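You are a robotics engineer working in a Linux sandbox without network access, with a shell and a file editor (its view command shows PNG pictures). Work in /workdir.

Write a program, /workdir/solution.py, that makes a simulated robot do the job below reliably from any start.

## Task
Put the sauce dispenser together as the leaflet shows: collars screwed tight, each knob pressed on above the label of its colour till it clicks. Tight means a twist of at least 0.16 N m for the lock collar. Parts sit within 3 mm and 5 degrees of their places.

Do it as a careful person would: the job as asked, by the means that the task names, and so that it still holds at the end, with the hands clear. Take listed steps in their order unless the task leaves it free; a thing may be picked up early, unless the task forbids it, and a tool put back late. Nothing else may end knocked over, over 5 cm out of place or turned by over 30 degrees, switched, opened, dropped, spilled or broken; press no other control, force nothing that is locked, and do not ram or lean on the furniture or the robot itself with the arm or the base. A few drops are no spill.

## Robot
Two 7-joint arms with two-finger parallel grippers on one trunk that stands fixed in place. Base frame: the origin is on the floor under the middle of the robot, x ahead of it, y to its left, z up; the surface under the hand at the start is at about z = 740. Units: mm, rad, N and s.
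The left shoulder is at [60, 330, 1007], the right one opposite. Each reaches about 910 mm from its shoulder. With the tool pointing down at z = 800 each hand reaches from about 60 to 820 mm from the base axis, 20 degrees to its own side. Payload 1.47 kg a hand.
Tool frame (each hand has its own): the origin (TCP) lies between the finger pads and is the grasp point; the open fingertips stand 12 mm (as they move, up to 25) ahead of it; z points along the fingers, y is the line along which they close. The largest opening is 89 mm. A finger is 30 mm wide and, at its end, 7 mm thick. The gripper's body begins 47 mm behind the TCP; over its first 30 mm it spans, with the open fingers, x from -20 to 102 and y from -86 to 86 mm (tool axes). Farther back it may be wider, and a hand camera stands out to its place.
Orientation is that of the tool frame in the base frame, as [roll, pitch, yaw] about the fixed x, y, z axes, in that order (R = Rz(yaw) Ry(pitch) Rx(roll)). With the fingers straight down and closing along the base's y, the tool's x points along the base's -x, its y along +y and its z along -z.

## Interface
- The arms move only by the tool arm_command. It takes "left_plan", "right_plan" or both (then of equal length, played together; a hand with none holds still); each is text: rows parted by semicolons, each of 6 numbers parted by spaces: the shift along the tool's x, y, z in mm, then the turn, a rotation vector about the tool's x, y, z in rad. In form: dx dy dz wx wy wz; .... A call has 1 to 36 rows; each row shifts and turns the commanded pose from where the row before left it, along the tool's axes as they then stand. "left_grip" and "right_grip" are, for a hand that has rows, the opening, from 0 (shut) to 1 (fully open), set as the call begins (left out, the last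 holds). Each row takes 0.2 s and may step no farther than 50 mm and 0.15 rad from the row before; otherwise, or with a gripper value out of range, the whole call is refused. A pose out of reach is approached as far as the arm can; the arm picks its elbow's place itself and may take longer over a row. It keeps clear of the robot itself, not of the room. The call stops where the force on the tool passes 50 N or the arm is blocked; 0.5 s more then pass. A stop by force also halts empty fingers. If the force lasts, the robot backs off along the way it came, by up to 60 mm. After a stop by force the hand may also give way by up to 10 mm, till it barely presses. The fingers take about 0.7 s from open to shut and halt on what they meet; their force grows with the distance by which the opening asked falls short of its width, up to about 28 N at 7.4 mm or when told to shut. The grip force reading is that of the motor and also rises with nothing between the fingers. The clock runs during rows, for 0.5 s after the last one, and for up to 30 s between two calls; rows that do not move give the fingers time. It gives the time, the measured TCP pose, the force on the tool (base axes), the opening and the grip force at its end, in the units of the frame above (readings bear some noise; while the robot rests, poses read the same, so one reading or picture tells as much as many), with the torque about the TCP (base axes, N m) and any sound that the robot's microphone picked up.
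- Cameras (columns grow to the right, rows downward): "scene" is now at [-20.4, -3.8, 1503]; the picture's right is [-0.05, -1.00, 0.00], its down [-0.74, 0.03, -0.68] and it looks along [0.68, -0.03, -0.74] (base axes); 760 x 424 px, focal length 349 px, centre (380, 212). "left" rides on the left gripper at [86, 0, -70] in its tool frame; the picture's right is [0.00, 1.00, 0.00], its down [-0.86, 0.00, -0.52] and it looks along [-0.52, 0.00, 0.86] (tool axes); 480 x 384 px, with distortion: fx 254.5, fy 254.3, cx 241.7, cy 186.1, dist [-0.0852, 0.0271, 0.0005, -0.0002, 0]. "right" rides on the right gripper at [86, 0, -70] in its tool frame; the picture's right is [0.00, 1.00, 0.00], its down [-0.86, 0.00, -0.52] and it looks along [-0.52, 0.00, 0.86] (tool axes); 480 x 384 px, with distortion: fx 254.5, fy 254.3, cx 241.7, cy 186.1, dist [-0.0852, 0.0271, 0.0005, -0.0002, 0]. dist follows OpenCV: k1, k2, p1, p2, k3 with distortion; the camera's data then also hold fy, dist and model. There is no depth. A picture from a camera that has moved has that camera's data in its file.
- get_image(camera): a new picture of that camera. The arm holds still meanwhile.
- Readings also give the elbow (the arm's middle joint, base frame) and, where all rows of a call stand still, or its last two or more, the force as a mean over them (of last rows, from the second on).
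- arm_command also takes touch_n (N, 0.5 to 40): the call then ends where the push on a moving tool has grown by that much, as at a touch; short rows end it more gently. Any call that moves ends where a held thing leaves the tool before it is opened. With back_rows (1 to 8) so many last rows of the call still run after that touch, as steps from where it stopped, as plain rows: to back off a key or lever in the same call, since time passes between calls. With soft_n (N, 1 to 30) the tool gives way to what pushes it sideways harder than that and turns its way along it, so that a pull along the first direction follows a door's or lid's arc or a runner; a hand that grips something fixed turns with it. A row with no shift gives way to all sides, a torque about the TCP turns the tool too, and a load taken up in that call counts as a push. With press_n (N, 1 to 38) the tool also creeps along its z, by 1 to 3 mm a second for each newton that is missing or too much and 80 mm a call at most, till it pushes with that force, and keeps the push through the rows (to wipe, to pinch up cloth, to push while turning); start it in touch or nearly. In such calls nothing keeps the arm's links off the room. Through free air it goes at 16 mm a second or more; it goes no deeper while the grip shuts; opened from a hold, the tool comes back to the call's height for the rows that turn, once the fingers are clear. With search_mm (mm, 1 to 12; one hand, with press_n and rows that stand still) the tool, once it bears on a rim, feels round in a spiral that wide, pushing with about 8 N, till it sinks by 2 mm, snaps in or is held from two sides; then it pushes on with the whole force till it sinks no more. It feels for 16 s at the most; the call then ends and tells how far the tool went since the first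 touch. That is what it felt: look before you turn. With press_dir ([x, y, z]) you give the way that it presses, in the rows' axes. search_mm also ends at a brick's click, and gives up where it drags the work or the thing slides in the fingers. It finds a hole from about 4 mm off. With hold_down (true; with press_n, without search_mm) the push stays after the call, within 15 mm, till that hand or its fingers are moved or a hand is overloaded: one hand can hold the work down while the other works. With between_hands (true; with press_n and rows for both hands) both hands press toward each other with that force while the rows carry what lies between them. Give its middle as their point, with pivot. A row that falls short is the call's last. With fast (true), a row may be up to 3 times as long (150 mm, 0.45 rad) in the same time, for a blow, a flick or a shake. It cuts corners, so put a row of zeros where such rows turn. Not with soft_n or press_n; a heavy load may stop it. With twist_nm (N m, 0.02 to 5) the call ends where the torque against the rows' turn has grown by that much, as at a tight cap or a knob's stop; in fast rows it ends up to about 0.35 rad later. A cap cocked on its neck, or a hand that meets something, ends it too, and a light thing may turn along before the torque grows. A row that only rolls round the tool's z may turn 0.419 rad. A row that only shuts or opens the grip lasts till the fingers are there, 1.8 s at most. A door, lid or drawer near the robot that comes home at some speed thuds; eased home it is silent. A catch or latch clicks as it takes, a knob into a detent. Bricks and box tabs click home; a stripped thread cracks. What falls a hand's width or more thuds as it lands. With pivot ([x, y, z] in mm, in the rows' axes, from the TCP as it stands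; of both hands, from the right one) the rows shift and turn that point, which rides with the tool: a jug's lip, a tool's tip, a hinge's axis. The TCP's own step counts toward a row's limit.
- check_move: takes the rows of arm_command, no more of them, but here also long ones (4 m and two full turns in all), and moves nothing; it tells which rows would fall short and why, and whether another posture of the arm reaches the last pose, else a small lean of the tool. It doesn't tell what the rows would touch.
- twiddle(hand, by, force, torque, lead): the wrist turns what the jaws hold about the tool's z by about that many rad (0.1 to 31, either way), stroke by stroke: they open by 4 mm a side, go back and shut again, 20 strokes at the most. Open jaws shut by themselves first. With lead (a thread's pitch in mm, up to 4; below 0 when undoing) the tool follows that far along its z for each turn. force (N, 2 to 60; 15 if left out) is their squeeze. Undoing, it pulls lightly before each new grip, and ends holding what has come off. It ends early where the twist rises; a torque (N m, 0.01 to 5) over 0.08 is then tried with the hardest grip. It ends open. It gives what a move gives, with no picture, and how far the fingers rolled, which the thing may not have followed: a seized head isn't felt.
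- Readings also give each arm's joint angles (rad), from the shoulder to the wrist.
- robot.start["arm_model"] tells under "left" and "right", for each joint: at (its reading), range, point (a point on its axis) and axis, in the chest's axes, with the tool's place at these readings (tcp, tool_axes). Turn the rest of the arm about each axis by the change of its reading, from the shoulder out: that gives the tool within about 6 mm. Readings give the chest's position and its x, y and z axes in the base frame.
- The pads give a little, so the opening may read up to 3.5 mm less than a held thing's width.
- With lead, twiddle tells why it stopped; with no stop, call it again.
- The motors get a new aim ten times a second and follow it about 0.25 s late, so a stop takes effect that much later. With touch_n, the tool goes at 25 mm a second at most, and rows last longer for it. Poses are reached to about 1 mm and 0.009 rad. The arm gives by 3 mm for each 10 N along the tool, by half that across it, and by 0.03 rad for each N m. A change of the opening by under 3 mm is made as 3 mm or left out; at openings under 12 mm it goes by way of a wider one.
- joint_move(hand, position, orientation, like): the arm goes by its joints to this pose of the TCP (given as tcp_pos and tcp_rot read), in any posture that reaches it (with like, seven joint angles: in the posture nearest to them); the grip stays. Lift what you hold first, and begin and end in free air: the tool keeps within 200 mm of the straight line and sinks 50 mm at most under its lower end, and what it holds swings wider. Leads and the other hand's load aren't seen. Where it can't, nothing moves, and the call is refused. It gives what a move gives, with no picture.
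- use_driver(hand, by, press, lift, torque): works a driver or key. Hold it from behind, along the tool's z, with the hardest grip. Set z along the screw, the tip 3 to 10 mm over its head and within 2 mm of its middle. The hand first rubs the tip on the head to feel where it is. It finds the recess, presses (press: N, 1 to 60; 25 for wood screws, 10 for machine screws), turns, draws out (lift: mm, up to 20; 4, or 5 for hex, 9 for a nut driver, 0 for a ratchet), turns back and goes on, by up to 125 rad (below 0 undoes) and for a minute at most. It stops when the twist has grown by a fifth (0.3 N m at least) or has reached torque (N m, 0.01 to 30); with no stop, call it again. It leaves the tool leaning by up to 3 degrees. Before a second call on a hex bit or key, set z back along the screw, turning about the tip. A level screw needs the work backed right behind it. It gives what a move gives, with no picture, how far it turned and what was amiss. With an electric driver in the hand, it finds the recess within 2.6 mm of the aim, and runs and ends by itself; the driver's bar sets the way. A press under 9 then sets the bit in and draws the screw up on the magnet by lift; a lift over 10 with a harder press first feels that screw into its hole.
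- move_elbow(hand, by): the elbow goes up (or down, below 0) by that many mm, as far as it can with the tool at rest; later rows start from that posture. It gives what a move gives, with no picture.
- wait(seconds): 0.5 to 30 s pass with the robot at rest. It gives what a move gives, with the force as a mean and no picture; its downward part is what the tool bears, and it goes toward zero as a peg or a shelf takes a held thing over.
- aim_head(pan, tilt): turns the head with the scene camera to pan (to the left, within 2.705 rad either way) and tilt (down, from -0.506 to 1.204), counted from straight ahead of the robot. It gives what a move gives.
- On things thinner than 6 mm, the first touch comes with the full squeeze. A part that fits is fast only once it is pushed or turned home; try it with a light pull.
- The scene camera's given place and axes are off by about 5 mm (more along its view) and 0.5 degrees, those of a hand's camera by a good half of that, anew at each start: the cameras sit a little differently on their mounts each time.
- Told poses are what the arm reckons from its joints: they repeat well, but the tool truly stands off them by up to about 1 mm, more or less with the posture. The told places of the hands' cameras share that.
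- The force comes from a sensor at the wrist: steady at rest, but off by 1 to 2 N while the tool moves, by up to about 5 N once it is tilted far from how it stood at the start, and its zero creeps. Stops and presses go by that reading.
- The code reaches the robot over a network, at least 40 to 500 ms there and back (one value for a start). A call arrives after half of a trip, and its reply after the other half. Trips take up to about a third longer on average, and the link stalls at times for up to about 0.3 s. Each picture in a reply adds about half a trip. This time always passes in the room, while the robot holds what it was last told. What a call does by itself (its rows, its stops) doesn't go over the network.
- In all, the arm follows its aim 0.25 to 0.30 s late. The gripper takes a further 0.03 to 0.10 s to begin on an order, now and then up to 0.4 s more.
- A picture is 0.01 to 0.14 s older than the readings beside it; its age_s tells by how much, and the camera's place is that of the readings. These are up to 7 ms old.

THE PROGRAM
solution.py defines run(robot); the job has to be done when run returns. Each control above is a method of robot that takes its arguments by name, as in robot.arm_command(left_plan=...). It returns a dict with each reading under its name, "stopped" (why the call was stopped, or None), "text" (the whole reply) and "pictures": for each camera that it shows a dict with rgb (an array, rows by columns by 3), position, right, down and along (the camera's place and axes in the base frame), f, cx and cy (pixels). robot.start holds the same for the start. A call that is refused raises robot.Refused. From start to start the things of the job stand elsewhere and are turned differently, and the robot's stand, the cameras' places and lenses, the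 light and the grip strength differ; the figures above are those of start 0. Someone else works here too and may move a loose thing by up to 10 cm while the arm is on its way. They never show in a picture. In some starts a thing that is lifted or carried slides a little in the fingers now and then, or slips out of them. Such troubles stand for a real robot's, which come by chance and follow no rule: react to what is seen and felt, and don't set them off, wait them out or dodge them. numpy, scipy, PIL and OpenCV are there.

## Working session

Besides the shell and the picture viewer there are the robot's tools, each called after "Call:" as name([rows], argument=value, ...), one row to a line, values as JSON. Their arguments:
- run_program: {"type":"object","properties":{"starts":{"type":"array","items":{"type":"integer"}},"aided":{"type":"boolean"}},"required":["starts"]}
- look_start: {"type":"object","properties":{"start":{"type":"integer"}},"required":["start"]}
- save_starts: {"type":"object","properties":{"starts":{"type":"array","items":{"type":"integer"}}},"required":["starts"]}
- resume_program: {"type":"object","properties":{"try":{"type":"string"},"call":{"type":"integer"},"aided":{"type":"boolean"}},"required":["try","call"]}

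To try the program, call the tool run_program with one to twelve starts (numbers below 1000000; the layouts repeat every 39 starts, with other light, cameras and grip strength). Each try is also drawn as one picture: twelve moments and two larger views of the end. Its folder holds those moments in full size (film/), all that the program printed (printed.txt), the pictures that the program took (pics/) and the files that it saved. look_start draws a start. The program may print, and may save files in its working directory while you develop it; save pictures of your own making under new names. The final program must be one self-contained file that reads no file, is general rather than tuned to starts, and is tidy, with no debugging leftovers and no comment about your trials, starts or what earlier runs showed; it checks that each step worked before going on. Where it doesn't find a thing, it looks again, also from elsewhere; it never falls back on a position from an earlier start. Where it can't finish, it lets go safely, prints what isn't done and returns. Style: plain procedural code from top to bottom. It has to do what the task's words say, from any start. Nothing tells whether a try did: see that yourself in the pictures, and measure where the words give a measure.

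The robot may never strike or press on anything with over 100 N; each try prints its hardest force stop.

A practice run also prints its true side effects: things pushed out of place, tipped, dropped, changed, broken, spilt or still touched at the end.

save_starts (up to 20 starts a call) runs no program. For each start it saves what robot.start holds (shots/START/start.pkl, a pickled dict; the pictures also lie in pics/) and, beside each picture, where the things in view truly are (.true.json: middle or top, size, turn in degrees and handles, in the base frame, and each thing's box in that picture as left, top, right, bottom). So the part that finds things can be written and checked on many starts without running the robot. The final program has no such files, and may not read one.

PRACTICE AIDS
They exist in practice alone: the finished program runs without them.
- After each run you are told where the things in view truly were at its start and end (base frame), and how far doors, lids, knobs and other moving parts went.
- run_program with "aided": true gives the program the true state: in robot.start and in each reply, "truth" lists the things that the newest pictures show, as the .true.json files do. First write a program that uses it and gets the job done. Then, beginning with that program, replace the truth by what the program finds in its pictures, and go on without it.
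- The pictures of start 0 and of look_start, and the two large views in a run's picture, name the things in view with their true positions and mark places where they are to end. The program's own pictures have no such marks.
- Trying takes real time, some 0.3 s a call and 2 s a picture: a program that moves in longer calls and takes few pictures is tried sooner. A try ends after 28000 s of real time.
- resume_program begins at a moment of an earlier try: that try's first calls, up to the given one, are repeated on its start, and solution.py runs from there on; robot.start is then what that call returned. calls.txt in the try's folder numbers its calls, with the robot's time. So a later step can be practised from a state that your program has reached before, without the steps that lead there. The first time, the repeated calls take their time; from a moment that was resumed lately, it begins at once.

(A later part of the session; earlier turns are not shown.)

```bash
cd /workdir; cat src/g_task.py
```

```text
# ---------------------------------------------------------------- looking round

# Where the left hand's camera goes to see the table: x, y, heading and lean. The right one mirrors it.
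SURVEY = ((570, 130, 0, 0.45), (540, 390, 0, 0.45), (740, 390, 0, 0.45),
          (640, 400, 1.4, 0.15), (760, 130, 0, 0.4), (620, 85, -1.4, 0.1))


def survey_pose(hand, stop, nearer=0):
    x, y, heading, lean = stop
    return camera_pose((x - nearer, y * SIDE[hand], 1070), heading * SIDE[hand], lean)


def survey(hands, nearer=0):
    """Views of the whole table, taken by hands that are already high above it."""
    views = {hand: [] for hand in hands}
    for stop in SURVEY:
        ends = {hand: (hand, tool_of(hand), survey_pose(hand, stop, nearer)) for hand in hands}
        count = max(row_count(*ends[hand], 46) for hand in hands)
        command("arm_command", **{hand + "_grip": 1.0 for hand in hands},
                **{hand + "_plan": plan_text(rows_between(*ends[hand], count)) for hand in hands})
        for hand in hands:
            views[hand].append(look(hand))
    return views


def take_stock():
    """Both hands look over the table; the same pictures calibrate their cameras. Returns all their views."""
    for hand in SIDE:
        take_posture(hand, survey_pose(hand, SURVEY[0]), [0.5, -0.2, -0.1, 2.3, -0.4, 0.6, 0.7])
    views = {hand: [] for hand in SIDE}
    for nearer in (0, 50, 100):
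        qualities = []
        for hand, new in survey(SIDE, nearer).items():
            JOB["mount"][hand], quality = calibrate(views[hand] + new)
            views[hand] = [make_view(v, v["tool"], v["width"], JOB["mount"][hand]) for v in views[hand] + new]
            qualities.append(quality)
        if min(qualities) > 0.5 and find_everything(views):
            return views["left"] + views["right"]
    raise Trouble("the dispenser and its trays are not to be seen")


def search_for(hand, kind):
    """Look over the table again for a part that is not where it was thought to be."""
    views = []
    for nearer in (0, 60):
        travel(hand, survey_pose(hand, SURVEY[0], nearer), opening=89)
        views += survey([hand], nearer)[hand]
        pose = find_part(hand, kind, views, side_area(hand, 130))
        if pose is not None:
            JOB["things"][hand, kind] = pose
            return
    raise Trouble("the %s is not to be found" % kind)


def look_down_from(hand, point, heights, leans=(0.4, 0.54, 0.2, 0.0)):
    """A view with the camera straight over a point, from the first pose that is clear and in reach, or None."""
    opening = None if hand in JOB["held"] else 89
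    things, points = near_to(obstacles(), point, 260), load_points(hand, opening or reading(hand, "width"))
    for z in heights:
        for lean in leans:
            for turn in (0, 0.6, -0.6, 1.2, -1.2):
                pose = camera_pose((point[0], point[1], z), bearing(hand, point) + turn, lean)
                if spare_reach(hand, pose) > 8 and clearance(place(pose, points), things) > 15:
                    travel(hand, pose, opening=opening)
                    return look(hand)
    return None


def find_labels(views):
    """Read which well is whose, with a look at each long side if the views at hand do not show it."""
    body = JOB["things"]["", "body"]
    pose, wells, plain = read_labels(views, body)
    for side in sorted((-1, 1), key=lambda side: place(body, (0, side, 0))[0]):
        for out in (200, 170, 140):
            if plain < 0.25:
                point = place(body, (0, side * out, 0))
                view = look_down_from("left" if point[1] > 0 else "right", point, [1040], leans=[0.54])
                views = views + [view] * (view is not None)
                pose, wells, plain = read_labels(views, body)
    if plain < 0.12:
        raise Trouble("the labels could not be read")
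    JOB["things"]["", "body"] = pose
    JOB["well"] = {hand: wells[JOB["colour"][hand]] for hand in SIDE}


# ---------------------------------------------------------------- the dispenser's body

def well_pose(hand, body=None):
    return (JOB["things"]["", "body"] if body is None else body) @ frame((JOB["well"][hand], 0, 0))


def body_model():
    """The dispenser's outline from above, with the lids that are on it."""
    edges = MODELS["body"]["edges"]
    for hand, x in JOB["well"].items():
        if (hand, "lid") in JOB["done"]:
            lid = MODELS["lid"]["edges"] + (x, 0, PARTS["lid"]["seat"], 0, 0, 0, 0)
            edges = np.vstack([edges[edges[:, 0] * x < 0], lid])
    return model([edges], MODELS["body"]["solids"])


def measure_body(hand):
    """Look at the dispenser from over a hand's well; if it has been moved, so has all that is on it."""
    things, shape = JOB["things"], body_model()
    for heights in ([1030, 1060, 1090], [1090, 1060], [1060]):
        body, view = things["", "body"], look_down_from(hand, well_pose(hand)[:3, 3], heights)
        if view is None:
            break
        pose, quality = fit(shape, body, [view], [4, 4, 0.4, 0, 0, 0.03], span=12)
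        if quality < 0.4:
            pose, quality = find_flat(shape, [view], BODY_AREA, TABLE, 88)
            if quality < 0.3:
                continue
            pose = pose @ frame((0, 0, 0), np.pi * (pose[:3, 0] @ body[:3, 0] < 0))
        moved = np.linalg.norm((pose - body)[:2, 3])
        things["", "body"] = pose
        for key in JOB["done"] if moved > 4 else ():
            things[key] = at_height(pose, body[2, 3]) @ np.linalg.inv(body) @ things[key]
        if moved < 30:
            JOB["overhead"][hand] = view
            return
    raise Trouble("the dispenser is not to be seen")


def out_of_reach(body):
    """By how much the wells and spouts lie too far from the arms that serve them."""
    return max(np.linalg.norm((place(well_pose(hand, body), spot) - shoulder(hand))[:2]) - limit
               for hand in SIDE for spot, limit in (((0, 0, 0), 662), ((0, -58, 0), 690)))


def plan_slide():
    """The shortest clear slide of the dispenser that brings both wells within reach."""
    body = JOB["things"]["", "body"]
    edge = place(body, rectangle(-121, 121, -71, 71, 5, 0, 0, 6)[:, :3])
    things = near_to(obstacles(skip=[("", "body")]), body[:3, 3], 400)
    parts = [(hull_of(key[1]), pose) for key, pose in JOB["things"].items() if key[1] in STEPS]
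    needed = min(clearance(edge, things) - 1.5, 8)
    shifts = [np.array([x, y, 0]) for x in range(0, -241, -6) for y in range(-120, 121, 6)]
    best, best_cost = None, np.inf
    for shift in sorted((s for s in shifts if out_of_reach(frame(s) @ body) < -3), key=np.linalg.norm):
        if np.linalg.norm(shift) > best_cost:
            break
        cost = np.linalg.norm(shift) + 2 * max(30 - clearance(edge + shift, parts), 0)
        swept = np.vstack([edge + shift * share for share in np.linspace(0, 1, 16)])
        if cost < best_cost and clearance(swept, things) > needed:
            best, best_cost = shift, cost
    if best is None:
        raise Trouble("there is no room to bring the dispenser within reach")
    return best


def slide_body(hand):
    """Take the dispenser by the wall between its wells and draw it nearer."""
    body, shift = JOB["things"]["", "body"], plan_slide()
    holds = [body @ tool_pose((0, y, 84), heading, lean) for lean in (0, 0.2, 0.4, 0.55)
             for y in (0, -25, 25, -45, 45) for heading in (np.pi / 2, -np.pi / 2)]
    holds = [hold for hold in holds if spare_reach(hand, raised(hold, 45)) > 8 and abs(twist_of(hand, hold)) < 2.2]
    if not holds:
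        raise Trouble("the dispenser is out of reach")
    travel(hand, raised(holds[0], 45), opening=34)
    if not feel_down(hand, 45, force=6) and 3 < grip(hand, 0) < 16:
        goal = tool_of(hand)[:3, 3] + shift
        play(hand, shift_rows(hand, shift, 8))
        # The arm gives under the drag: pull on by as much, then take the strain off again.
        lag = np.clip(goal - tool_of(hand)[:3, 3], -15, 15) * (1, 1, 0)
        play(hand, shift_rows(hand, lag, 4) + [np.zeros(6)] + shift_rows(hand, -lag, 4))
        JOB["things"]["", "body"] = frame((shift + tool_of(hand)[:3, 3] - goal) * (1, 1, 0)) @ body
    grip(hand, 34)
    lift(hand, 45)


def bring_body_within_reach():
    if out_of_reach(JOB["things"]["", "body"]) < 6:
        return
    hand = min(SIDE, key=lambda side: np.linalg.norm(JOB["things"]["", "body"][:3, 3] - shoulder(side)))
    for _ in range(5):
        measure_body(hand)
        if out_of_reach(JOB["things"]["", "body"]) < 6:
            return
        slide_body(hand)
    raise Trouble("the dispenser could not be brought within reach")


# ---------------------------------------------------------------- picking up

def grasp_options(hand, kind):
    """Ways to grip a standing part, cheapest first, as cost, tool pose and opening."""
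    part, pose = PARTS[kind], JOB["things"][hand, kind]
    spot, headings = (0, 0), bearing(hand, pose[:3, 3]) + np.arange(-15, 16) * 0.18
    if kind == "lid":
        spot, headings = (0, -58.5), yaw_of(pose) + np.array([0.5, -0.5]) * np.pi
    offsets = {"lid": [0], "ball": (0, 5, -5, 9, -9), "collar": (0, 6, -6), "knob": (0, 6, -6)}.get(kind, (0, 5, -5))
    options = []
    for lean in (0, 0.2, -0.2, 0.38, -0.38, 0.55):
        for heading in headings:
            turned = tool_pose((0, 0, 0), heading, lean)
            twist = abs(wrap(heading - bearing(hand, pose[:3, 3])))
            for rank, tips in enumerate(part["tips"]):
                for offset in offsets:
                    tool = (frame(place(pose, spot + (tips + 8,))) @ turned
                            @ frame((-offset, 0, 8 - fingertip(part["width"]))))
                    cost = 40 * abs(lean) + 3 * rank + abs(offset) + 1.5 * twist + 10 * max(twist - 2.2, 0)
                    if twist < MOST_TWIST and spare_reach(hand, raised(tool, hover_height(kind))) > 6:
                        options += [(cost, tool, part["width"] + 17), (cost + 5, tool, part["width"] + 9)]
    return sorted(options, key=lambda option: option[0])


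def hover_height(kind):
    """How far over its grip the hand stops for a last look at a part."""
    return max(PARTS[kind]["height"] - PARTS[kind]["tips"][0] + 20, 40)


def tightness(gap):
    """The cost of passing something at a distance."""
    return 0.5 * max(10 - gap, 0) ** 2 + 25 * max(2 - gap, 0) if gap > 0 else np.inf


def plan_grasp(hand, kind):
    """The tool pose and opening that grip a part with the most room."""
    pose, width = JOB["things"][hand, kind], PARTS[kind]["width"]
    things = near_to(obstacles(skip=[(hand, kind)]), pose[:3, 3], 200)
    things = [(solids, at) for solids, at in things if kind != "ball" or np.linalg.norm((at - pose)[:2, 3]) > 4]
    own = MODELS[kind]["solids"] or HULLS[kind]
    shut, opened, ranked = np.vstack(hand_points(width)), {}, []
    for cost, tool, opening in grasp_options(hand, kind):
        if len(ranked) >= 6 and cost > ranked[5][0]:
            break
        if opening not in opened:
            opened[opening] = np.vstack([shut, *hand_points(opening)])
        points = place(tool, opened[opening])
        if points[:, 2].min() < pose[2, 3] + 1 or distance_to(own, place(np.linalg.inv(pose), points)).min() < -1.5:
            continue
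        if kind == "lid":
            cost += 100 * (abs(twist_of(hand, well_pose(hand) @ np.linalg.inv(pose) @ tool)) > MOST_TWIST)
        cost += tightness(clearance(points, things))
        if cost < np.inf:
            ranked = sorted(ranked + [(cost, tool, opening)], key=lambda option: option[0])
    for _, tool, opening in ranked[:6]:
        if in_reach(hand, route(hand, raised(tool, hover_height(kind)), opening) + [tool]):
            return tool, opening
    raise Trouble("there is no room to grip the %s" % kind)


def give_up_place(hand, kind, why):
    JOB["misses"][hand, kind].append(JOB["things"].pop((hand, kind))[:2, 3])
    raise Trouble(why)


def measure_loose(hand, kind, view):
    """The pose of a standing part, from a close view of where it is thought to be."""
    pose, least = JOB["things"][hand, kind], 0.33
    if kind == "ball":
        area = (pose[0, 3] - 40, pose[0, 3] + 40, pose[1, 3] - 40, pose[1, 3] + 40)
        found = [at for at, merit in patch_peaks([view], [mottling(view)], area, pose[2, 3], 8, 8, 4)
                 if merit > 0.7 and np.linalg.norm((at - pose)[:2, 3]) < 8]
        pose, least = (found[0], 0) if found else (pose, np.inf)
    turn = {"lid": 0.02, "barrel": 0.08}.get(kind, 0)
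    pose, quality = fit(MODELS[kind], pose, [view], [2, 2, 0.3, 0, 0, turn], span=5 if kind == "ball" else 10)
    if quality < least:
        give_up_place(hand, kind, "the %s is not where it was" % kind)
    return pose


def pick_up(hand, kind):
    part, things, above = PARTS[kind], JOB["things"], hover_height(kind)
    # Seen from the side, a spring's coils leave its middle in doubt.
    overhead = look_down_from(hand, things[hand, kind][:3, 3], range(920, 1060, 30)) if kind == "spring" else None
    if overhead is not None:
        things[hand, kind] = measure_loose(hand, kind, overhead)
    tool, opening = plan_grasp(hand, kind)
    travel(hand, raised(tool, above), opening=opening)
    before, pose = things[hand, kind], measure_loose(hand, kind, look(hand))
    if overhead is not None and np.linalg.norm((pose - before)[:3, 3]) < 3.5:
        pose = before
    tool = pose @ np.linalg.inv(before) @ tool if kind == "lid" else frame((pose - before)[:3, 3]) @ tool
    move(hand, raised(tool, above - 12))
    feel_down(hand, tool_of(hand)[2, 3] - tool[2, 3], force=5)
    reached = tool_of(hand)
    if reached[2, 3] > tool[2, 3] + 3 or abs(grip(hand, 0) - part["width"]) > 3.5:
        grip(hand, opening)
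        move(hand, raised(tool, above))
        give_up_place(hand, kind, "the jaws did not close on the %s" % kind)
    if kind == "lid":
        JOB["bench"][hand] = pose
        way = np.sign((np.linalg.inv(reached) @ pose)[0, 1])
        pose = frame(pose[:3, 3], pose_numbers(hand, reached)[3] - way * np.pi / 2)
    held = np.linalg.inv(reached) @ pose
    held[1, 3] = 0
    JOB["held"][hand] = (kind, held)
    del things[hand, kind]
    lift(hand, 35, pace=15)


def held_pose(hand):
    return tool_of(hand) @ JOB["held"][hand][1]


def let_go(hand, rise):
    kind, held = JOB["held"].pop(hand)
    JOB["things"][hand, kind] = tool_of(hand) @ held
    grip(hand, PARTS[kind]["width"] + 10)
    if rise:
        lift(hand, rise)


def set_down(hand):
    """Stand what a hand holds on the free place where its lid lay."""
    kind, held = JOB["held"][hand]
    bench = JOB["bench"][hand]
    ways = [bench @ frame((0, 0, 0), turn) @ np.linalg.inv(held) for turn in np.arange(1 if kind == "lid" else 12) * 0.52]
    tool = min(ways, key=lambda way: abs(twist_of(hand, way)))
    travel(hand, raised(tool, 35), pace=36)
    feel_down(hand, 20, 22)
    let_go(hand, hover_height(kind))
    JOB["things"][hand, kind] = on_floor(JOB["things"][hand, kind])


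# ---------------------------------------------------------------- putting in

# By how much an opening may lie off the place where it is seen.
OFFSETS = np.stack(np.meshgrid(*[np.arange(-4, 4.1, 0.25)] * 2), -1).reshape(-1, 2)
# How far each thing may be off its known pose when it is measured again.
SPREADS = {"body": [1, 1, 0.4, 0, 0, 0.006], "lid": [1, 1, 0.4, 0.003, 0.003, 0.01],
           "barrel": [1, 1, 0.4, 0.003, 0.003, 0.03], "plunger": [0.5, 0.5, 0.4, 0.01, 0.01, 0],
           "collar": [1, 1, 0.4, 0.003, 0.003, 0], "knob": [1, 1, 0.4, 0.003, 0.003, 0]}


def key_of(hand, kind):
    return ("", kind) if kind == "body" else (hand, kind)


def measure_held(hand, view, slide):
    """Update how the part lies in the fingers, where it can swing and may have slid down by up to `slide`."""
    kind, held = JOB["held"][hand]
    if kind in ("ball", "spring"):
        return
    swing = 0.02 if kind in ("collar", "knob") else 0.05
    spread = [1.2, 0.2, 2.0 if slide else 0.3, 0.004, swing, {"lid": 0.01, "barrel": 0.04}.get(kind, 0)]
    found = []
    for drop in range(0, slide + 1, 5):
        start, pivot = raised(view["tool"] @ held, -drop), view["tool"] @ frame((0, 0, 15))
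        pose, quality = fit(MODELS[kind], start, [view], spread, span=14, pivot=pivot)
        found.append((quality - 0.008 * drop, pose))
    quality, pose = max(found, key=lambda match: match[0])
    if quality > 0.25:
        JOB["held"][hand] = (kind, np.linalg.inv(view["tool"]) @ pose)


def measure_seated(hand, kind, view, spread=None):
    """Match a thing at a hand's well to a view, together with the last one from above if it has not moved since."""
    key = key_of(hand, kind)
    shape, start = MODELS["stem" if kind == "plunger" else kind], JOB["things"][key]
    others = [(MODELS[k]["solids"], JOB["things"][h, k]) for h, k in JOB["done"]
              if k in ("lid", "collar") and (h, k) != key]
    if hand in JOB["held"]:
        others.append((hull_of(JOB["held"][hand][0]), held_pose(hand)))
    pose, quality = fit(shape, start, [view], spread or SPREADS[kind], span=8, others=others)
    if hand in JOB["held"] and np.linalg.norm((pose - start)[:2, 3]) < 1.5:
        view["load"] = others.pop()
        pose, quality = fit(shape, start, [JOB["overhead"][hand], view], SPREADS[kind], span=4, others=others)
    return pose, quality


def measure_target(hand, kind, view):
    """Update the pose of the thing that a part goes into. Returns whether it was seen."""
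    pose, quality = measure_seated(hand, kind, view)
    if quality > 0.3:
        JOB["things"][key_of(hand, kind)] = pose
    return quality > 0.3


def gate_pose(hand, gate):
    """Where a part's foot is as it comes to a gate."""
    kind, height = gate[:2]
    target = well_pose(hand) if kind == "body" else JOB["things"][hand, kind]
    seat = 0 if kind == "body" else PARTS[kind]["seat"]
    return frame((*place(target, (0, 0, height))[:2], TABLE + seat + height), yaw_of(target))


def plan_insertion(hand, kind):
    """How far to turn a part about the upright so that the hand has the most room while putting it in."""
    held, entry = JOB["held"][hand][1], gate_pose(hand, GATES[kind][0])
    things = near_to(obstacles(skip=[(hand, "plunger"), (hand, "barrel"), (hand, "collar")]), entry[:3, 3], 200)
    points = np.vstack(hand_points(PARTS[kind]["width"] + 12))
    count = {"lid": 1, "barrel": 4}.get(kind, 24)
    ranked = []
    for turn in np.arange(count) * 2 * np.pi / count:
        tool = entry @ frame((0, 0, 0), turn) @ np.linalg.inv(held)
        gap = clearance(place(raised(tool, TABLE + PARTS[kind]["rest"] - entry[2, 3]), points), things)
        twist, short = abs(twist_of(hand, tool)), max(8 - spare_reach(hand, raised(tool, 40)), 0)
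        ranked.append((min(tightness(gap), 100) + 3 * twist + 500 * (twist > MOST_TWIST) + 20 * short, turn))
    return min(ranked)[1]


def tool_over(hand, gate, turn, height, aim=(0, 0)):
    """The tool pose that holds the part upright at some height over a gate."""
    foot = frame((*aim, height)) @ gate_pose(hand, gate) @ frame((0, 0, 0), turn)
    return foot @ np.linalg.inv(JOB["held"][hand][1])


def chance(misses, play_room, doubt):
    """How likely a part goes in when it is set down off the middle."""
    return 1 / (1 + np.exp((np.linalg.norm(misses, axis=-1) - play_room) / doubt))


def pass_gate(hand, gate, turn):
    """Lower the part through a gate. Each time it lands on the rim, that rules out some places for the opening."""
    target, _, play_room, sway = gate
    along, across = (OFFSETS @ unit(tool_of(hand)[:2, axis]) for axis in (0, 1))
    belief = (1 + (along / 1.8) ** 2 + (across / 1.1) ** 2) ** -3
    height = 13 if JOB["held"][hand][0] == "spring" else 5
    for attempt in range(14):
        aim = OFFSETS[np.argmax(chance(OFFSETS[:, None] - OFFSETS, play_room, 0.25) @ belief)]
        nudge = sway * (0, 0, 1, -1, 0, 2, -2)[attempt % 7]
        align(hand, tool_over(hand, gate, turn + nudge, height, aim), JOB["held"][hand][1][:3, 3])
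        rim = gate_pose(hand, gate)[:3, 3]
        touched = feel_down(hand, 0, held_pose(hand)[2, 3] - rim[2] + 6.5)
        offset = held_pose(hand)[:3, 3] - rim
        if not touched or offset[2] < -3.5:
            return
        if gate is GATES["collar"][-1]:
            # A collar that has met its thread would lift the barrel, so it feels its way without being lifted.
            play(hand, [np.zeros(6)] * 2, press_n=8, search_mm=3)
            return
        belief *= 1 - 0.85 * chance(OFFSETS - offset[:2], play_room, 0.15)
        slid = raised(held_pose(hand), -max(offset[2], 0))
        JOB["held"][hand] = (JOB["held"][hand][0], np.linalg.inv(tool_of(hand)) @ slid)
        lift(hand, 7 - min(offset[2], 0), pace=7)
        view = look(hand)
        measure_held(hand, view, 0)
        measure_target(hand, target, view)
    raise Trouble("the %s does not go in" % JOB["held"][hand][0])


def approach(hand, kind):
    """Carry a part over its well and measure both. Returns how the part is turned there."""
    gate = GATES[kind][0]
    for _ in range(3):
        turn = plan_insertion(hand, kind)
        travel(hand, tool_over(hand, gate, turn, 35 if gate[0] == "plunger" else 24), pace=36)
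        view = look(hand)
        measure_held(hand, view, 10)
        if measure_target(hand, gate[0], view):
            return turn
        measure_body(hand)
    raise Trouble("the place for the %s is not to be seen" % kind)


def insert(hand, kind):
    """Lower a part into its well till it rests there, or can drop the rest of the way. The fingers keep hold."""
    turn, gates, rest = approach(hand, kind), GATES[kind], TABLE + PARTS[kind]["rest"]
    if kind == "ball":
        move(hand, tool_over(hand, gates[0], turn, 10), pace=12)
    else:
        pass_gate(hand, gates[0], turn)
    for gate in gates[1:]:
        feel_down(hand, held_pose(hand)[2, 3] - gate_pose(hand, gate)[2, 3] - 9, force=6)
        view = look(hand)
        measure_held(hand, view, 0)
        measure_target(hand, gate[0], view)
        pass_gate(hand, gate, turn)
    way = held_pose(hand)[2, 3] - rest
    if kind in ("ball", "spring"):
        feel_down(hand, way)
    elif way > 1.5 and not feel_down(hand, way - 4, min(way, 4) + 5):
        raise Trouble("the %s finds nothing to rest on" % kind)


def screw_collar(hand):
    """Turn the collar down the barrel's thread, stroke by stroke, till it is tight."""
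    axis, width = gate_pose(hand, GATES["collar"][-1])[:3, 3], PARTS["collar"]["width"]
    axis[:2] += np.clip(well_pose(hand)[:2, 3] - axis[:2], -1.2, 1.2)
    lead, turned = 3.0 / (2 * np.pi), 0.0
    for _ in range(7):
        z = axis[2] - 3.5 - min(turned, 12.5) * lead + fingertip(width)
        start = tool_pose((axis[0], axis[1], z), bearing(hand, axis) + 2.3)
        back = pose_numbers(hand, start)[3] - pose_numbers(hand, tool_of(hand))[3]
        if turned:
            play(hand, [(0, 0, 0, 0, 0, -back / 14)] * 14)
        move(hand, start)
        if abs(grip(hand, 0) - width) > 4:
            grip(hand, width + 9)
            raise Trouble("the jaws did not close on the collar")
        steps = []
        while sum(steps) < 4.5:
            steps.append(0.25 if turned + sum(steps) < 10.5 else 0.125)
        before = pose_numbers(hand, tool_of(hand))[3]
        stopped = play(hand, [(0, 0, step * lead, 0, 0, step) for step in steps], twist_nm=0.1)
        tight = bool(stopped) and tighten(hand)
        turned += before - pose_numbers(hand, tool_of(hand))[3]
        grip(hand, width + 9)
        if tight:
            # The barrel has turned along until its flange met the rails: set it midway between them again.
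            grip(hand, 0)
            play(hand, [(0, 0, 0, 0, 0, -0.0125)] * 4)
            grip(hand, width + 9)
            return turned
    raise Trouble("the collar does not come tight")


def tighten(hand):
    """Turn on in small steps. Returns whether the twist has come well over what counts as tight."""
    for _ in range(12):
        play(hand, [(0, 0, 0, 0, 0, 0.05), np.zeros(6)])
        if reading(hand, "torque")[2] > 0.24:
            return True
    return False


def press_knob(hand):
    """Press on the knob's top with the shut fingertips till it clicks."""
    top = place(JOB["things"][hand, "plunger"], (0, 0, 95)) + (0, 0, 15)
    grip(hand, 0)
    move(hand, tool_pose(top + (0, 0, fingertip(0) + 7), pose_numbers(hand, tool_of(hand))[3]), pace=12)
    if feel_down(hand, 0, 14, force=3):
        for force in (26, 36):
            if "snap" not in JOB["heard"]:
                play(hand, [np.zeros(6)] * 8, press_n=force)
    lift(hand, 30)
    if "snap" not in JOB["heard"]:
        raise Trouble("the knob did not click")


# ---------------------------------------------------------------- checking, and the job as a whole

def look_into_well(hand, kind):
    """A view from straight over the well, as near as the parts in it allow."""
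    centre = JOB["things"][hand, kind if kind in ("lid", "barrel") else "barrel"][:3, 3]
    view = look_down_from(hand, centre, range(1000, 1100, 15))
    if view is None:
        raise Trouble("the %s well is out of reach" % hand)
    return view


def bore_contrast(hand, kind, view):
    """How much brighter than the bore's wall the place of the ball or of the spring's top coil looks from above."""
    barrel = measure_seated(hand, "barrel", view)[0]
    height, radii = (22, (0.5, 2, 3.5)) if kind == "ball" else (68, (10, 11, 12))
    rings = [ring(radius, height, spacing=1e3)[:, :3] for radius in radii] + [ring(13, 90, spacing=1e3)[:, :3]]
    light = sample(view["smooth"], project(view, place(barrel, rings))).mean(-1)
    return light[:3].max(0).mean() / light[3].mean()


def verify(hand, kind):
    """Whether a look from above shows the part in its place."""
    things, seat = JOB["things"], TABLE + PARTS[kind]["seat"]
    things[hand, kind] = frame((*things[hand, kind][:2, 3], seat), yaw_of(things[hand, kind]))
    before, view = JOB["overhead"][hand], look_into_well(hand, kind)
    if kind in ("ball", "spring"):
        good = bore_contrast(hand, kind, view) > {"ball": 1.35, "spring": 1.15}[kind] * bore_contrast(hand, kind, before)
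    else:
        pose, quality = measure_seated(hand, kind, view, np.add(SPREADS[kind], (0.5, 0.5, 2, 0.015, 0.015, 0)).tolist())
        good = quality > 0.35 and abs(pose[2, 3] - seat) < 3.5 and pose[2, 2] > np.cos(0.05)
    JOB["overhead"][hand] = view
    for following in STEPS[STEPS.index(kind) + 1:][:1]:
        for target in {gate[0] for gate in GATES[following]}:
            measure_target(hand, target, view)
    return good


def at_well(hand, pose):
    return pose is not None and np.linalg.norm((pose - well_pose(hand))[:2, 3]) < 15


def try_step(hand, kind):
    things = JOB["things"]
    if at_well(hand, JOB["lost"].get(hand)):
        things[hand, kind] = JOB["lost"].pop(hand)
    if not at_well(hand, things.get((hand, kind))):
        if (hand, kind) not in things:
            search_for(hand, kind)
        if kind == "lid":
            measure_body(hand)
        JOB["heard"] = ""
        pick_up(hand, kind)
        insert(hand, kind)
        let_go(hand, 0 if kind == "collar" else hover_height(kind))
    if kind == "collar":
        screw_collar(hand)
        lift(hand, 80, pace=30)
    if kind == "knob":
        press_knob(hand)
    if not verify(hand, kind):
        del things[hand, kind]
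        raise Trouble("the %s is not in its place" % kind)


def install(hand, kind):
    """Do one step of the leaflet at one well, with a few tries."""
    for _ in range(3):
        try:
            if hand in JOB["held"]:
                set_down(hand)
            try_step(hand, kind)
            JOB["done"].append((hand, kind))
            JOB["lost"].pop(hand, None)
            return
        except Trouble as trouble:
            print("%s hand: %s" % (hand, trouble))
            if "not to be found" in str(trouble):
                break
    raise Trouble("the %s could not be fitted" % kind)


def assemble():
    find_labels(take_stock())
    bring_body_within_reach()
    hands = list(SIDE)
    for kind in STEPS:
        for hand in hands:
            install(hand, kind)
        hands.reverse()


def run(robot):
    JOB.clear()
    JOB.update(robot=robot, reading=robot.start, heard="", mount=dict.fromkeys(SIDE, NOMINAL_MOUNT), things={},
               misses={(hand, kind): [] for hand in SIDE for kind in STEPS}, held={}, done=[], overhead={}, bench={},
               lost={})
    try:
        assemble()
    except (Trouble, robot.Refused) as trouble:
        print("Not finished:", trouble)
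    for hand in SIDE:
        park(hand)
```

```bash
cd /workdir; cat tools/devtail.py tools/scatter.py tools/lg.py tools/dev.py tools/ed.py tools/build.sh tools/stats.py; ls runs | tail -40
```

```text
# ======== development logging (not part of the final program)
import pickle as _pk, traceback as _tb, time as _tm
_LOG=[];_LINES=[];_TRUTH=[None]
_KIND={'sauce dispenser':'body','spout lid':'lid','pump barrel':'barrel','valve ball':'ball','pump spring':'spring','pump plunger':'plunger','lock collar':'collar','red pump knob':'knob','yellow pump knob':'knob'}
def _say(*a):
    _LINES.append('%6.1f #%d '%(JOB['reading']['t'],_N[0])+' '.join(str(x) for x in a))
_N=[0]
def _r(v,n=1): return np.round(np.asarray(v,float),n).tolist()
class _Robot:
    def __init__(s,r): s.r=r;s.start=r.start;s.Refused=r.Refused
    def __getattr__(s,name):
        def f(**kw):
            out=getattr(s.r,name)(**kw);_N[0]+=1
            e={'n':_N[0],'call':name,'args':kw,'reply':{k:v for k,v in out.items() if k not in('pictures','text')}}
            if name=='get_image':
                h=kw['camera'];e['pic']={k:v for k,v in out['pictures'][h].items() if k!='rgb'};e['tool']=tool_of(h);e['width']=reading(h,'width');e['hand']=h;e['stage']=list(_STAGE)
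                e['held']=JOB['held'].get(h);e['things']=dict(JOB['things']);_TRUTH[0]=out.get('truth')
            if name=='check_move' and 'every row' not in out['text']: _say('CHECK',out['text'][:200])
            if out.get('stopped') and 'as much as was asked' not in out['stopped']: _say('STOP',out['stopped'][:160])
            if out.get('heard'): _say('HEARD',out['heard'])
            if 'search_mm' in kw: _say('SEARCH',out['text'][:300])
            _LOG.append(e);return out
        return f
_STAGE=[]
def _err(kind,pose):
    best=None
    for t in _TRUTH[0] or []:
        if _KIND.get(t['name'])==kind:
            y=np.radians(t.get('yaw',0));c=np.array(t['centre'],float)
            mine=place(pose,{'lid':(0,-14,32.5),'body':(0,0,44)}.get(kind,(0,0,PARTS.get(kind,{}).get('height',0)/2)))
            d=mine-c
            if best is None or np.linalg.norm(d)<best[0]: best=(np.linalg.norm(d),'err %s yaw %.1f tilt %.1f/%s'%(_r(d),np.degrees(wrap(yaw_of(pose)-y,np.pi/2 if kind=='barrel' else 2*np.pi)) if kind in('lid','body','barrel') else 0,np.degrees(np.arccos(np.clip(pose[2,2],-1,1))),t.get('tilt')))
    return best[1] if best else ''
def _wrap(name,after=None):
    f=globals()[name]
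    def g(*a,**k):
        _STAGE.append((name,)+tuple(x for x in a if isinstance(x,str)))
        try: out=f(*a,**k)
        except Trouble as t:
            if not hasattr(t,'said'): t.said=1;_say('TROUBLE in',_STAGE[-1],t)
            raise
        finally: _STAGE.pop()
        if after: after(out,*a)
        return out
    globals()[name]=g
def _h(h): return 'F %s T %s w %s'%(_r(reading(h,'wrist_force')),_r(reading(h,'torque'),2),reading(h,'width'))
_Q=[0]
_fit0=fit
def fit(shape,start,views,spread,**k):
    pose,q=_fit0(shape,start,views,spread,**k);_Q[0]=q
    return pose,q
_wrap('plan_grasp',lambda o,h,k:_say('GRASP',h,k,_r(pose_numbers(h,o[0]),2),'tw %.2f open %.0f'%(twist_of(h,o[0]),o[1])))
_wrap('feel_down',lambda o,h,*a:_say('  feel','touched' if o else 'free','foot %s'%_r(held_pose(h)[:3,3]) if h in JOB['held'] else 'z %.1f'%tool_of(h)[2,3],_h(h)))
_wrap('plan_slide',lambda o:_say('SLIDE',o))
_wrap('measure_loose',lambda o,h,k,v:_say('  loose',k,'q %.2f'%_Q[0],_err(k,o)))
_wrap('measure_held',lambda o,h,v,s:_say('  held',JOB['held'][h][0],'q %.2f'%_Q[0],_err(JOB['held'][h][0],held_pose(h))))
_wrap('measure_seated',lambda o,h,k,*a:_say('  seated',k,'q %.2f'%o[1],_r(o[0][:3,3]),_err(k,o[0])) if _STAGE[-1][0]!='bore_contrast' else 0)
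_wrap('measure_body',lambda o,h:_say('  body q %.2f'%_Q[0],_err('body',JOB['things']['','body'])))
_wrap('bore_contrast',lambda o,h,k,v:_say('  bore',k,'%.3f'%o))
_wrap('screw_collar',lambda o,h:_say('  screwed',o))
_wrap('tighten',lambda o,h:_say('  tighten',o,_h(h)))
_wrap('verify',lambda o,h,k:_say('  verify',o))
_wrap('take_posture',lambda o,h,*a:_say('POSTURE',h,_r(reading(h,'joint angles'),2)) if _N[0]>3 else 0)
_wrap('install',lambda o,h,k:_say('DONE',h,k))
for _n in ('measure_target','pick_up','insert','press_knob','look_into_well','search_for','find_labels','slide_body','let_go','set_down','pass_gate','approach'): _wrap(_n)
_run0=run
def run(robot):
    t0=_tm.time()
    try: _run0(_Robot(robot))
    except Exception: print(_tb.format_exc()[-900:])
    finally:
        open('log.txt','w').write('\n'.join(_LINES));_pk.dump({'log':_LOG,'mount':JOB['mount']},open('log.pkl','wb'))
        print('done %d of 14, %d calls, sim %.0f s, real %.0f s'%(len(JOB['done']),_N[0],JOB['reading']['t'],_tm.time()-t0))


def assemble():
    find_labels(take_stock())
    body=JOB["things"]["","body"];rnd=np.random.default_rng(int(abs(body[0,3])*7+abs(body[1,3])))
    for h in SIDE: install(h,'lid')
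    spots=[]
    for h in SIDE:
        for kind in ('barrel','plunger','spring','collar','knob','ball'):
            try:
                pick_up(h,kind)
                for _ in range(200):
                    top=rnd.random()<0.25 and kind!='barrel'
                    p=place(well_pose(h),(rnd.uniform(-35,35),rnd.uniform(35,50),0)) if top else np.array([rnd.uniform(430,720),station()[1,3]+SIDE[h]*rnd.uniform(130,380),0])
                    p[2]=832 if top else 744
                    lean=rnd.uniform(0.7,1.3) if kind!='ball' else 0
                    tool=tool_pose(p+(0,0,rnd.uniform(55,85)),bearing(h,p)+rnd.uniform(-1,1),lean)
                    if spare_reach(h,tool)>20 and all(np.linalg.norm(p[:2]-s)>60 for s in spots) and clearance(place(tool,load_points(h,60)),obstacles())>8 and (top or clearance(np.array([p+(0,0,15)]),[o for o in obstacles() if len(o[0])!=4])>45): break
                spots.append(p[:2]);travel(h,tool);JOB['held'].pop(h);grip(h,89);lift(h,100)
            except Trouble as t: print(h,kind,t)
    for h in SIDE: park(h)
    for h in SIDE:
        _STAGE.append(('final_survey',));n0=len(_LOG)
        travel(h,survey_pose(h,SURVEY[0]),opening=89);survey([h]);_STAGE.pop()
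        T={(t['name'],tuple(t['centre'])):t for e in _LOG[n0:] if e['call']=='get_image' for t in e['reply']['truth']}
        _STAGE.append(('final_close',))
        for t in T.values():
            if _KIND.get(t['name']) in STEPS[1:] and (t['centre'][1]-station()[1,3])*SIDE[h]>0 and t['centre'][2]>700:
                try: look_down_from(h,t['centre'],range(int(t['centre'][2])+170,1100,30))
                except Trouble: pass
        _STAGE.pop()
exec(open('/workdir/tools/dev.py').read())
import os
def load(run):
    d='/workdir/runs/'+run
    L=pickle.load(open(d+'/log.pkl','rb'));pics=sorted(f for f in glob.glob(d+'/pics/*.png') if not os.path.basename(f).startswith('000_'))
    E=[e for e in L['log'] if e['call']=='get_image']
    for e,f in zip(E,pics[-len(E):]): e['file']=f
    return L,E
def view_of(L,e,mount=None):
    p=dict(e['pic']);p['rgb']=cv2.imread(e['file'])[:,:,::-1].copy()
    v=make_view(p,e['tool'],e['width'],L['mount'][e['hand']] if mount is None else mount)
    return v
def truths(e,kind):
    return [t for t in e['reply'].get('truth') or [] if KIND.get(t['name'])==kind]
def nearest_truth(e,kind,p):
    T=truths(e,kind);return min(T,key=lambda t:np.linalg.norm(np.array(t['centre'][:2])-p[:2])) if T else None
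def calls(run,a,b,hand):
    L,E=load(run)
    for e in L['log']:
        if a<=e['n']<=b and hand+'_tcp_pos' in e['reply']:
            r=e['reply'];A=e['args'];pl=A.get(hand+'_plan','');rows=[list(map(float,x.split())) for x in pl.split(';')] if pl else []
            print(e['n'],'%.1f'%r['t'],len(rows),np.sum(rows,0) if rows else e['call'],{k:round(v,2) if isinstance(v,float) else v for k,v in A.items() if 'plan' not in k},np.array(r[hand+'_tcp_pos']),'%.3f'%r[hand+'_tcp_rot'][2],'F',np.array(r[hand+'_wrist_force']),'T%.2f'%r[hand+'_torque'][2],'w',r[hand+'_width'],(r.get('stopped') or '')[:30],r.get('heard') or '')
"""loads the src modules into one namespace, as the final file would"""
import glob,pickle,numpy as np
def build(skip=()):
    return ''.join(open(f).read() for f in sorted(glob.glob('/workdir/src/*.py')) if not any(s in f for s in skip))
exec(compile(build(),'solution','exec'))
np.set_printoptions(precision=2,suppress=True,linewidth=170)
SURVEYS=[0,6,23,19,1,4,10,15,18,21,24,25,29,33,37,38]
def survey_data(s):
    return pickle.load(open(glob.glob(f'/workdir/runs/01[23]_start{s}/survey.pkl')[0],'rb'))
def truth_of(D):
    th={}
    for d in D:
        for t in d['truth'] or []: th[(t['name'],tuple(t['centre']))]=t
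    return list(th.values())
KIND={'sauce dispenser':'body','spout lid':'lid','pump barrel':'barrel','valve ball':'ball','pump spring':'spring','pump plunger':'plunger','lock collar':'collar','red pump knob':'knob','yellow pump knob':'knob','first pump tray':'tray','second pump tray':'tray'}
def true_pose(t):
    k=KIND.get(t['name']);yaw=np.radians(t.get('yaw',0));c=np.array(t['centre'],float);c[2]=t.get('foot_top_z',[0])[0]
    if k=='lid': c[:2]+=14*np.array([-np.sin(yaw),np.cos(yaw)])
    return k,frame(c,yaw)
import cv2
def nominal():
    a=np.radians(31.14);N=np.eye(4);N[:3,:3]=np.array([[0,1,0],[-np.cos(a),0,-np.sin(a)],[-np.sin(a),0,np.cos(a)]]).T;N[:3,3]=[86,0,-70];return N
def told(p):
    T=np.eye(4);T[:3,:3]=Rotation.from_matrix(np.array([p['right'],p['down'],p['along']]).T).as_matrix();T[:3,3]=p['position'];return T
def overlay(view,items,scale=3,box=None,gamma=0.8,mask=False,pad=12):
    """items: (shape,pose[,others])"""
    px=[]
    for it in items:
        P,_=outline(it[0],it[1],view,*it[2:]);px.append(project(view,P) if len(P) else np.zeros((0,2)))
    im=(255*(view['rgb']/255)**gamma).astype(np.uint8)[:,:,::-1].copy()
    if mask: im[view['clear']==0,1]//=2
    if box is None: box=(0,0,480,384)
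    elif isinstance(box,int):
        c=project(view,place(items[0][1],[0,0,items[0][0]['edges'][:,2].mean()]));x0=int(np.clip(c[0]-box//2,0,480-box));y0=int(np.clip(c[1]-box//2,0,384-box));box=(x0,y0,x0+box,y0+box)
    im=cv2.resize(im[box[1]:box[3],box[0]:box[2]],None,fx=scale,fy=scale,interpolation=cv2.INTER_CUBIC)
    for k,p in enumerate(px):
        for u in p:
            q=(u-box[:2]+0.5)*scale-0.5
            cv2.circle(im,(int(q[0]*16),int(q[1]*16)),12,[(0,0,255),(0,200,0),(255,0,255),(255,128,0)][k%4],-1,cv2.LINE_AA,4)
    return im
def sheet(ims,cols,out='/tmp/m.png',labels=None):
    h=max(i.shape[0] for i in ims);w=max(i.shape[1] for i in ims);rows=(len(ims)+cols-1)//cols
    M=np.zeros((rows*h,cols*w,3),np.uint8)
    for k,i in enumerate(ims):
        i=i.copy()
        if labels: cv2.putText(i,str(labels[k]),(3,12),cv2.FONT_HERSHEY_SIMPLEX,0.42,(0,0,0),3);cv2.putText(i,str(labels[k]),(3,12),cv2.FONT_HERSHEY_SIMPLEX,0.42,(0,255,255),1)
        M[(k//cols)*h:(k//cols)*h+i.shape[0],(k%cols)*w:(k%cols)*w+i.shape[1]]=i
    cv2.imwrite(out,M)
import json
def layout(s):
    th={}
    for c in ('scene','left','right'):
        for t in json.load(open(f'/workdir/shots/{s}/pics/000_{c}.true.json'))['things']: th[(t['name'],tuple(t['centre']))]=t
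    return [x for x in map(true_pose,th.values()) if x[0]]
import re
def sub(path,a,b):
    path='/workdir/'+path;s=open(path).read();assert s.count(a)==1,(path,a[:80],s.count(a));open(path,'w').write(s.replace(a,b))
def put(path,name,text):
    """replace a top-level function by text"""
    path='/workdir/'+path;s=open(path).read()
    m=re.search(r'^def %s\(.*?(?=^\S|\Z)'%name,s,re.S|re.M) if 0 else None
    i=s.index('def %s('%name) if s.startswith('def %s('%name) else s.index('\ndef %s('%name)+1
    m=re.search(r'\n\n\n(?=\S)|\n*\Z',s[i:]);j=i+m.start()
    text=text.strip('\n')
    s=s[:i]+text+s[j:] if text else s[:i]+s[j:].lstrip('\n')
    open(path,'w').write(s.rstrip('\n')+'\n')
A,B,C,D,E,F,G=['src/'+n+'.py' for n in('a_head','b_geom','c_models','d_see','e_find','f_move','g_task')]
#!/bin/sh
cd /workdir; cat src/*.py > solution.py
[ "$1" = final ] || cat tools/devtail.py $2 >> solution.py
python3 -m py_compile solution.py && wc -l solution.py
import sys,glob,re,numpy as np,collections
np.set_printoptions(precision=2,suppress=True,linewidth=200)
files=[f for p in sys.argv[1:] for f in sorted(glob.glob(f'/workdir/runs/{p}_start*/log.txt'))]
Q=collections.defaultdict(list);Er=collections.defaultdict(list);pokes=collections.defaultdict(list);bore=collections.defaultdict(list);dur=collections.defaultdict(list);misc=collections.defaultdict(list)
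for f in files:
    n=0;t0=None;b=[]
    for l in open(f):
        w=l.split()
        if w[2]=='GRASP' and t0 is None: t0=float(w[0])
        if w[2] in('loose','held','seated'):
            Q[w[2],w[3]].append(float(w[5]));m=re.search(r'err (\[.*?\])',l)
            if m: Er[w[2],w[3]].append(eval(m.group(1)))
        if w[2]=='held': n+=1
        if w[2]=='bore': b.append(float(w[4]))
        if w[2]=='screwed': misc['screwed'].append(float(w[3]))
        if w[2]=='DONE':
            pokes[w[4]].append(n-1-(w[4] in('barrel','collar')));n=0
            if t0: dur[w[4]].append(float(w[0])-t0)
            t0=None
            if len(b)>=2: bore[w[4]].append((b[-2],b[-1]))
            b=[]
for k in sorted(Q):
    e=np.array(Er[k]) if Er[k] else np.zeros((1,3))
    print(k,len(Q[k]),'q',np.percentile(Q[k],[0,10,50]),'rms',np.sqrt((e**2).mean(0)),'z range',e[:,2].min(),e[:,2].max())
for k in pokes: print(k,'pokes',pokes[k],'median s %.0f'%np.median(dur[k]))
for k in bore: print(k,' '.join('%.2f/%.2f'%x for x in bore[k]))
for k in misc: print(k,np.array(misc[k]))
013_start25
013_start29
013_start33
013_start37
013_start38
013_start4
014_start1
014_start2
014_start4
015_start1
015_start2
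015_start4
016_start0
016_start1
016_start10
016_start2
017_start0
017_start10
017_start12
017_start2
017_start3
017_start5
017_start7
017_start8
018_start0
018_start14
018_start17
018_start19
018_start24
018_start3
018_start34
018_start5
018_start6
018_start7
018_start8
018_start9
019_start11
019_start13
019_start2
019_start9
```

```bash
cd /workdir; for s in 2 9 11 13; do echo == $s; grep -E "TROUBLE|STOP|CHECK|POSTURE|HEARD" runs/019_start$s/log.txt | cut -c1-220 | head -30; cat runs/019_start$s/printed.txt | tail -12 | cut -c1-200; done
```

```text
== 2
 208.4 #135 TROUBLE in ('measure_loose', 'left', 'knob') the knob is not where it was
left knob the knob is not where it was
done 2 of 14, 295 calls, sim 429 s, real 910 s
== 9
 145.1 #92 POSTURE left [0.21, 0.19, -0.54, 1.57, 0.1, 1.4, -0.34]
 169.1 #107 CHECK left hand would fall short: row 8, 9, 10, 11, 12, 13 (row 8: joint 6, 7 at its end (1 is at the shoulder); short by 7.0 mm and 0.209 rad; another posture of the arm reaches the last pose)
 169.1 #108 CHECK left hand would fall short: row 7, 8, 9, 10, 11, 12, 13 (row 7: joint 6, 7 at its end (1 is at the shoulder); short by 2.0 mm and 0.07 rad; another posture of the arm reaches the last pose)
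 195.1 #129 TROUBLE in ('pick_up', 'left', 'collar') the jaws did not close on the collar
    JOB["reading"] = getattr(JOB["robot"], name)(**arguments)
                     ~~~~~~~~~~~~~~~~~~~~~~~~~~~^^^^^^^^^^^^^
  File "solution.py", line 1545, in f
    out=getattr(s.r,name)(**kw);_N[0]+=1
           ~~~~~~~~~~~~^^
Refused: it found no way there; nothing moved

done 2 of 14, 153 calls, sim 227 s, real 538 s
== 11
 257.3 #147 TROUBLE in ('pick_up', 'right', 'barrel') the arm did not get where it was sent: out of reach
 291.4 #171 CHECK right hand would fall short: row 8, 9, 10 (row 8: the arm would meet the robot's body; short by 4.0 mm and 0.052 rad; another posture of the arm reaches the last pose)
         ~~~~~^^^^^^^^^^^^^^^
  File "solution.py", line 1530, in run
    park(hand)
    ~~~~^^^^^^
  File "solution.py", line 900, in park
    move(hand, *stops_to(hand, pose))
    ~~~~^^^^^^^^^^^^^^^^^^^^^^^^^^^^^
  File "solution.py", line 756, in move
    raise Trouble("the arm did not get where it was sent: %s" % (stopped or "out of reach"))
<run_path>.Trouble: the arm did not get where it was sent: out of reach

done 2 of 14, 173 calls, sim 297 s, real 604 s
== 13
 176.4 #111 POSTURE left [0.21, 0.2, -0.55, 1.56, 0.11, 1.41, -0.34]
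 343.1 #219 CHECK right hand would fall short: row 5, 6, 7, 8, 9, 10, 11 (row 5: the arm is stretched; short by 3.0 mm and 0.017 rad; another posture of the arm reaches the last pose)
         ~~~~~^^^^^^^^^^^^^^^
  File "solution.py", line 1530, in run
    park(hand)
    ~~~~^^^^^^
  File "solution.py", line 900, in park
    move(hand, *stops_to(hand, pose))
    ~~~~^^^^^^^^^^^^^^^^^^^^^^^^^^^^^
  File "solution.py", line 756, in move
    raise Trouble("the arm did not get where it was sent: %s" % (stopped or "out of reach"))
<run_path>.Trouble: the arm did not get where it was sent: out of reach

done 2 of 14, 224 calls, sim 350 s, real 744 s
```

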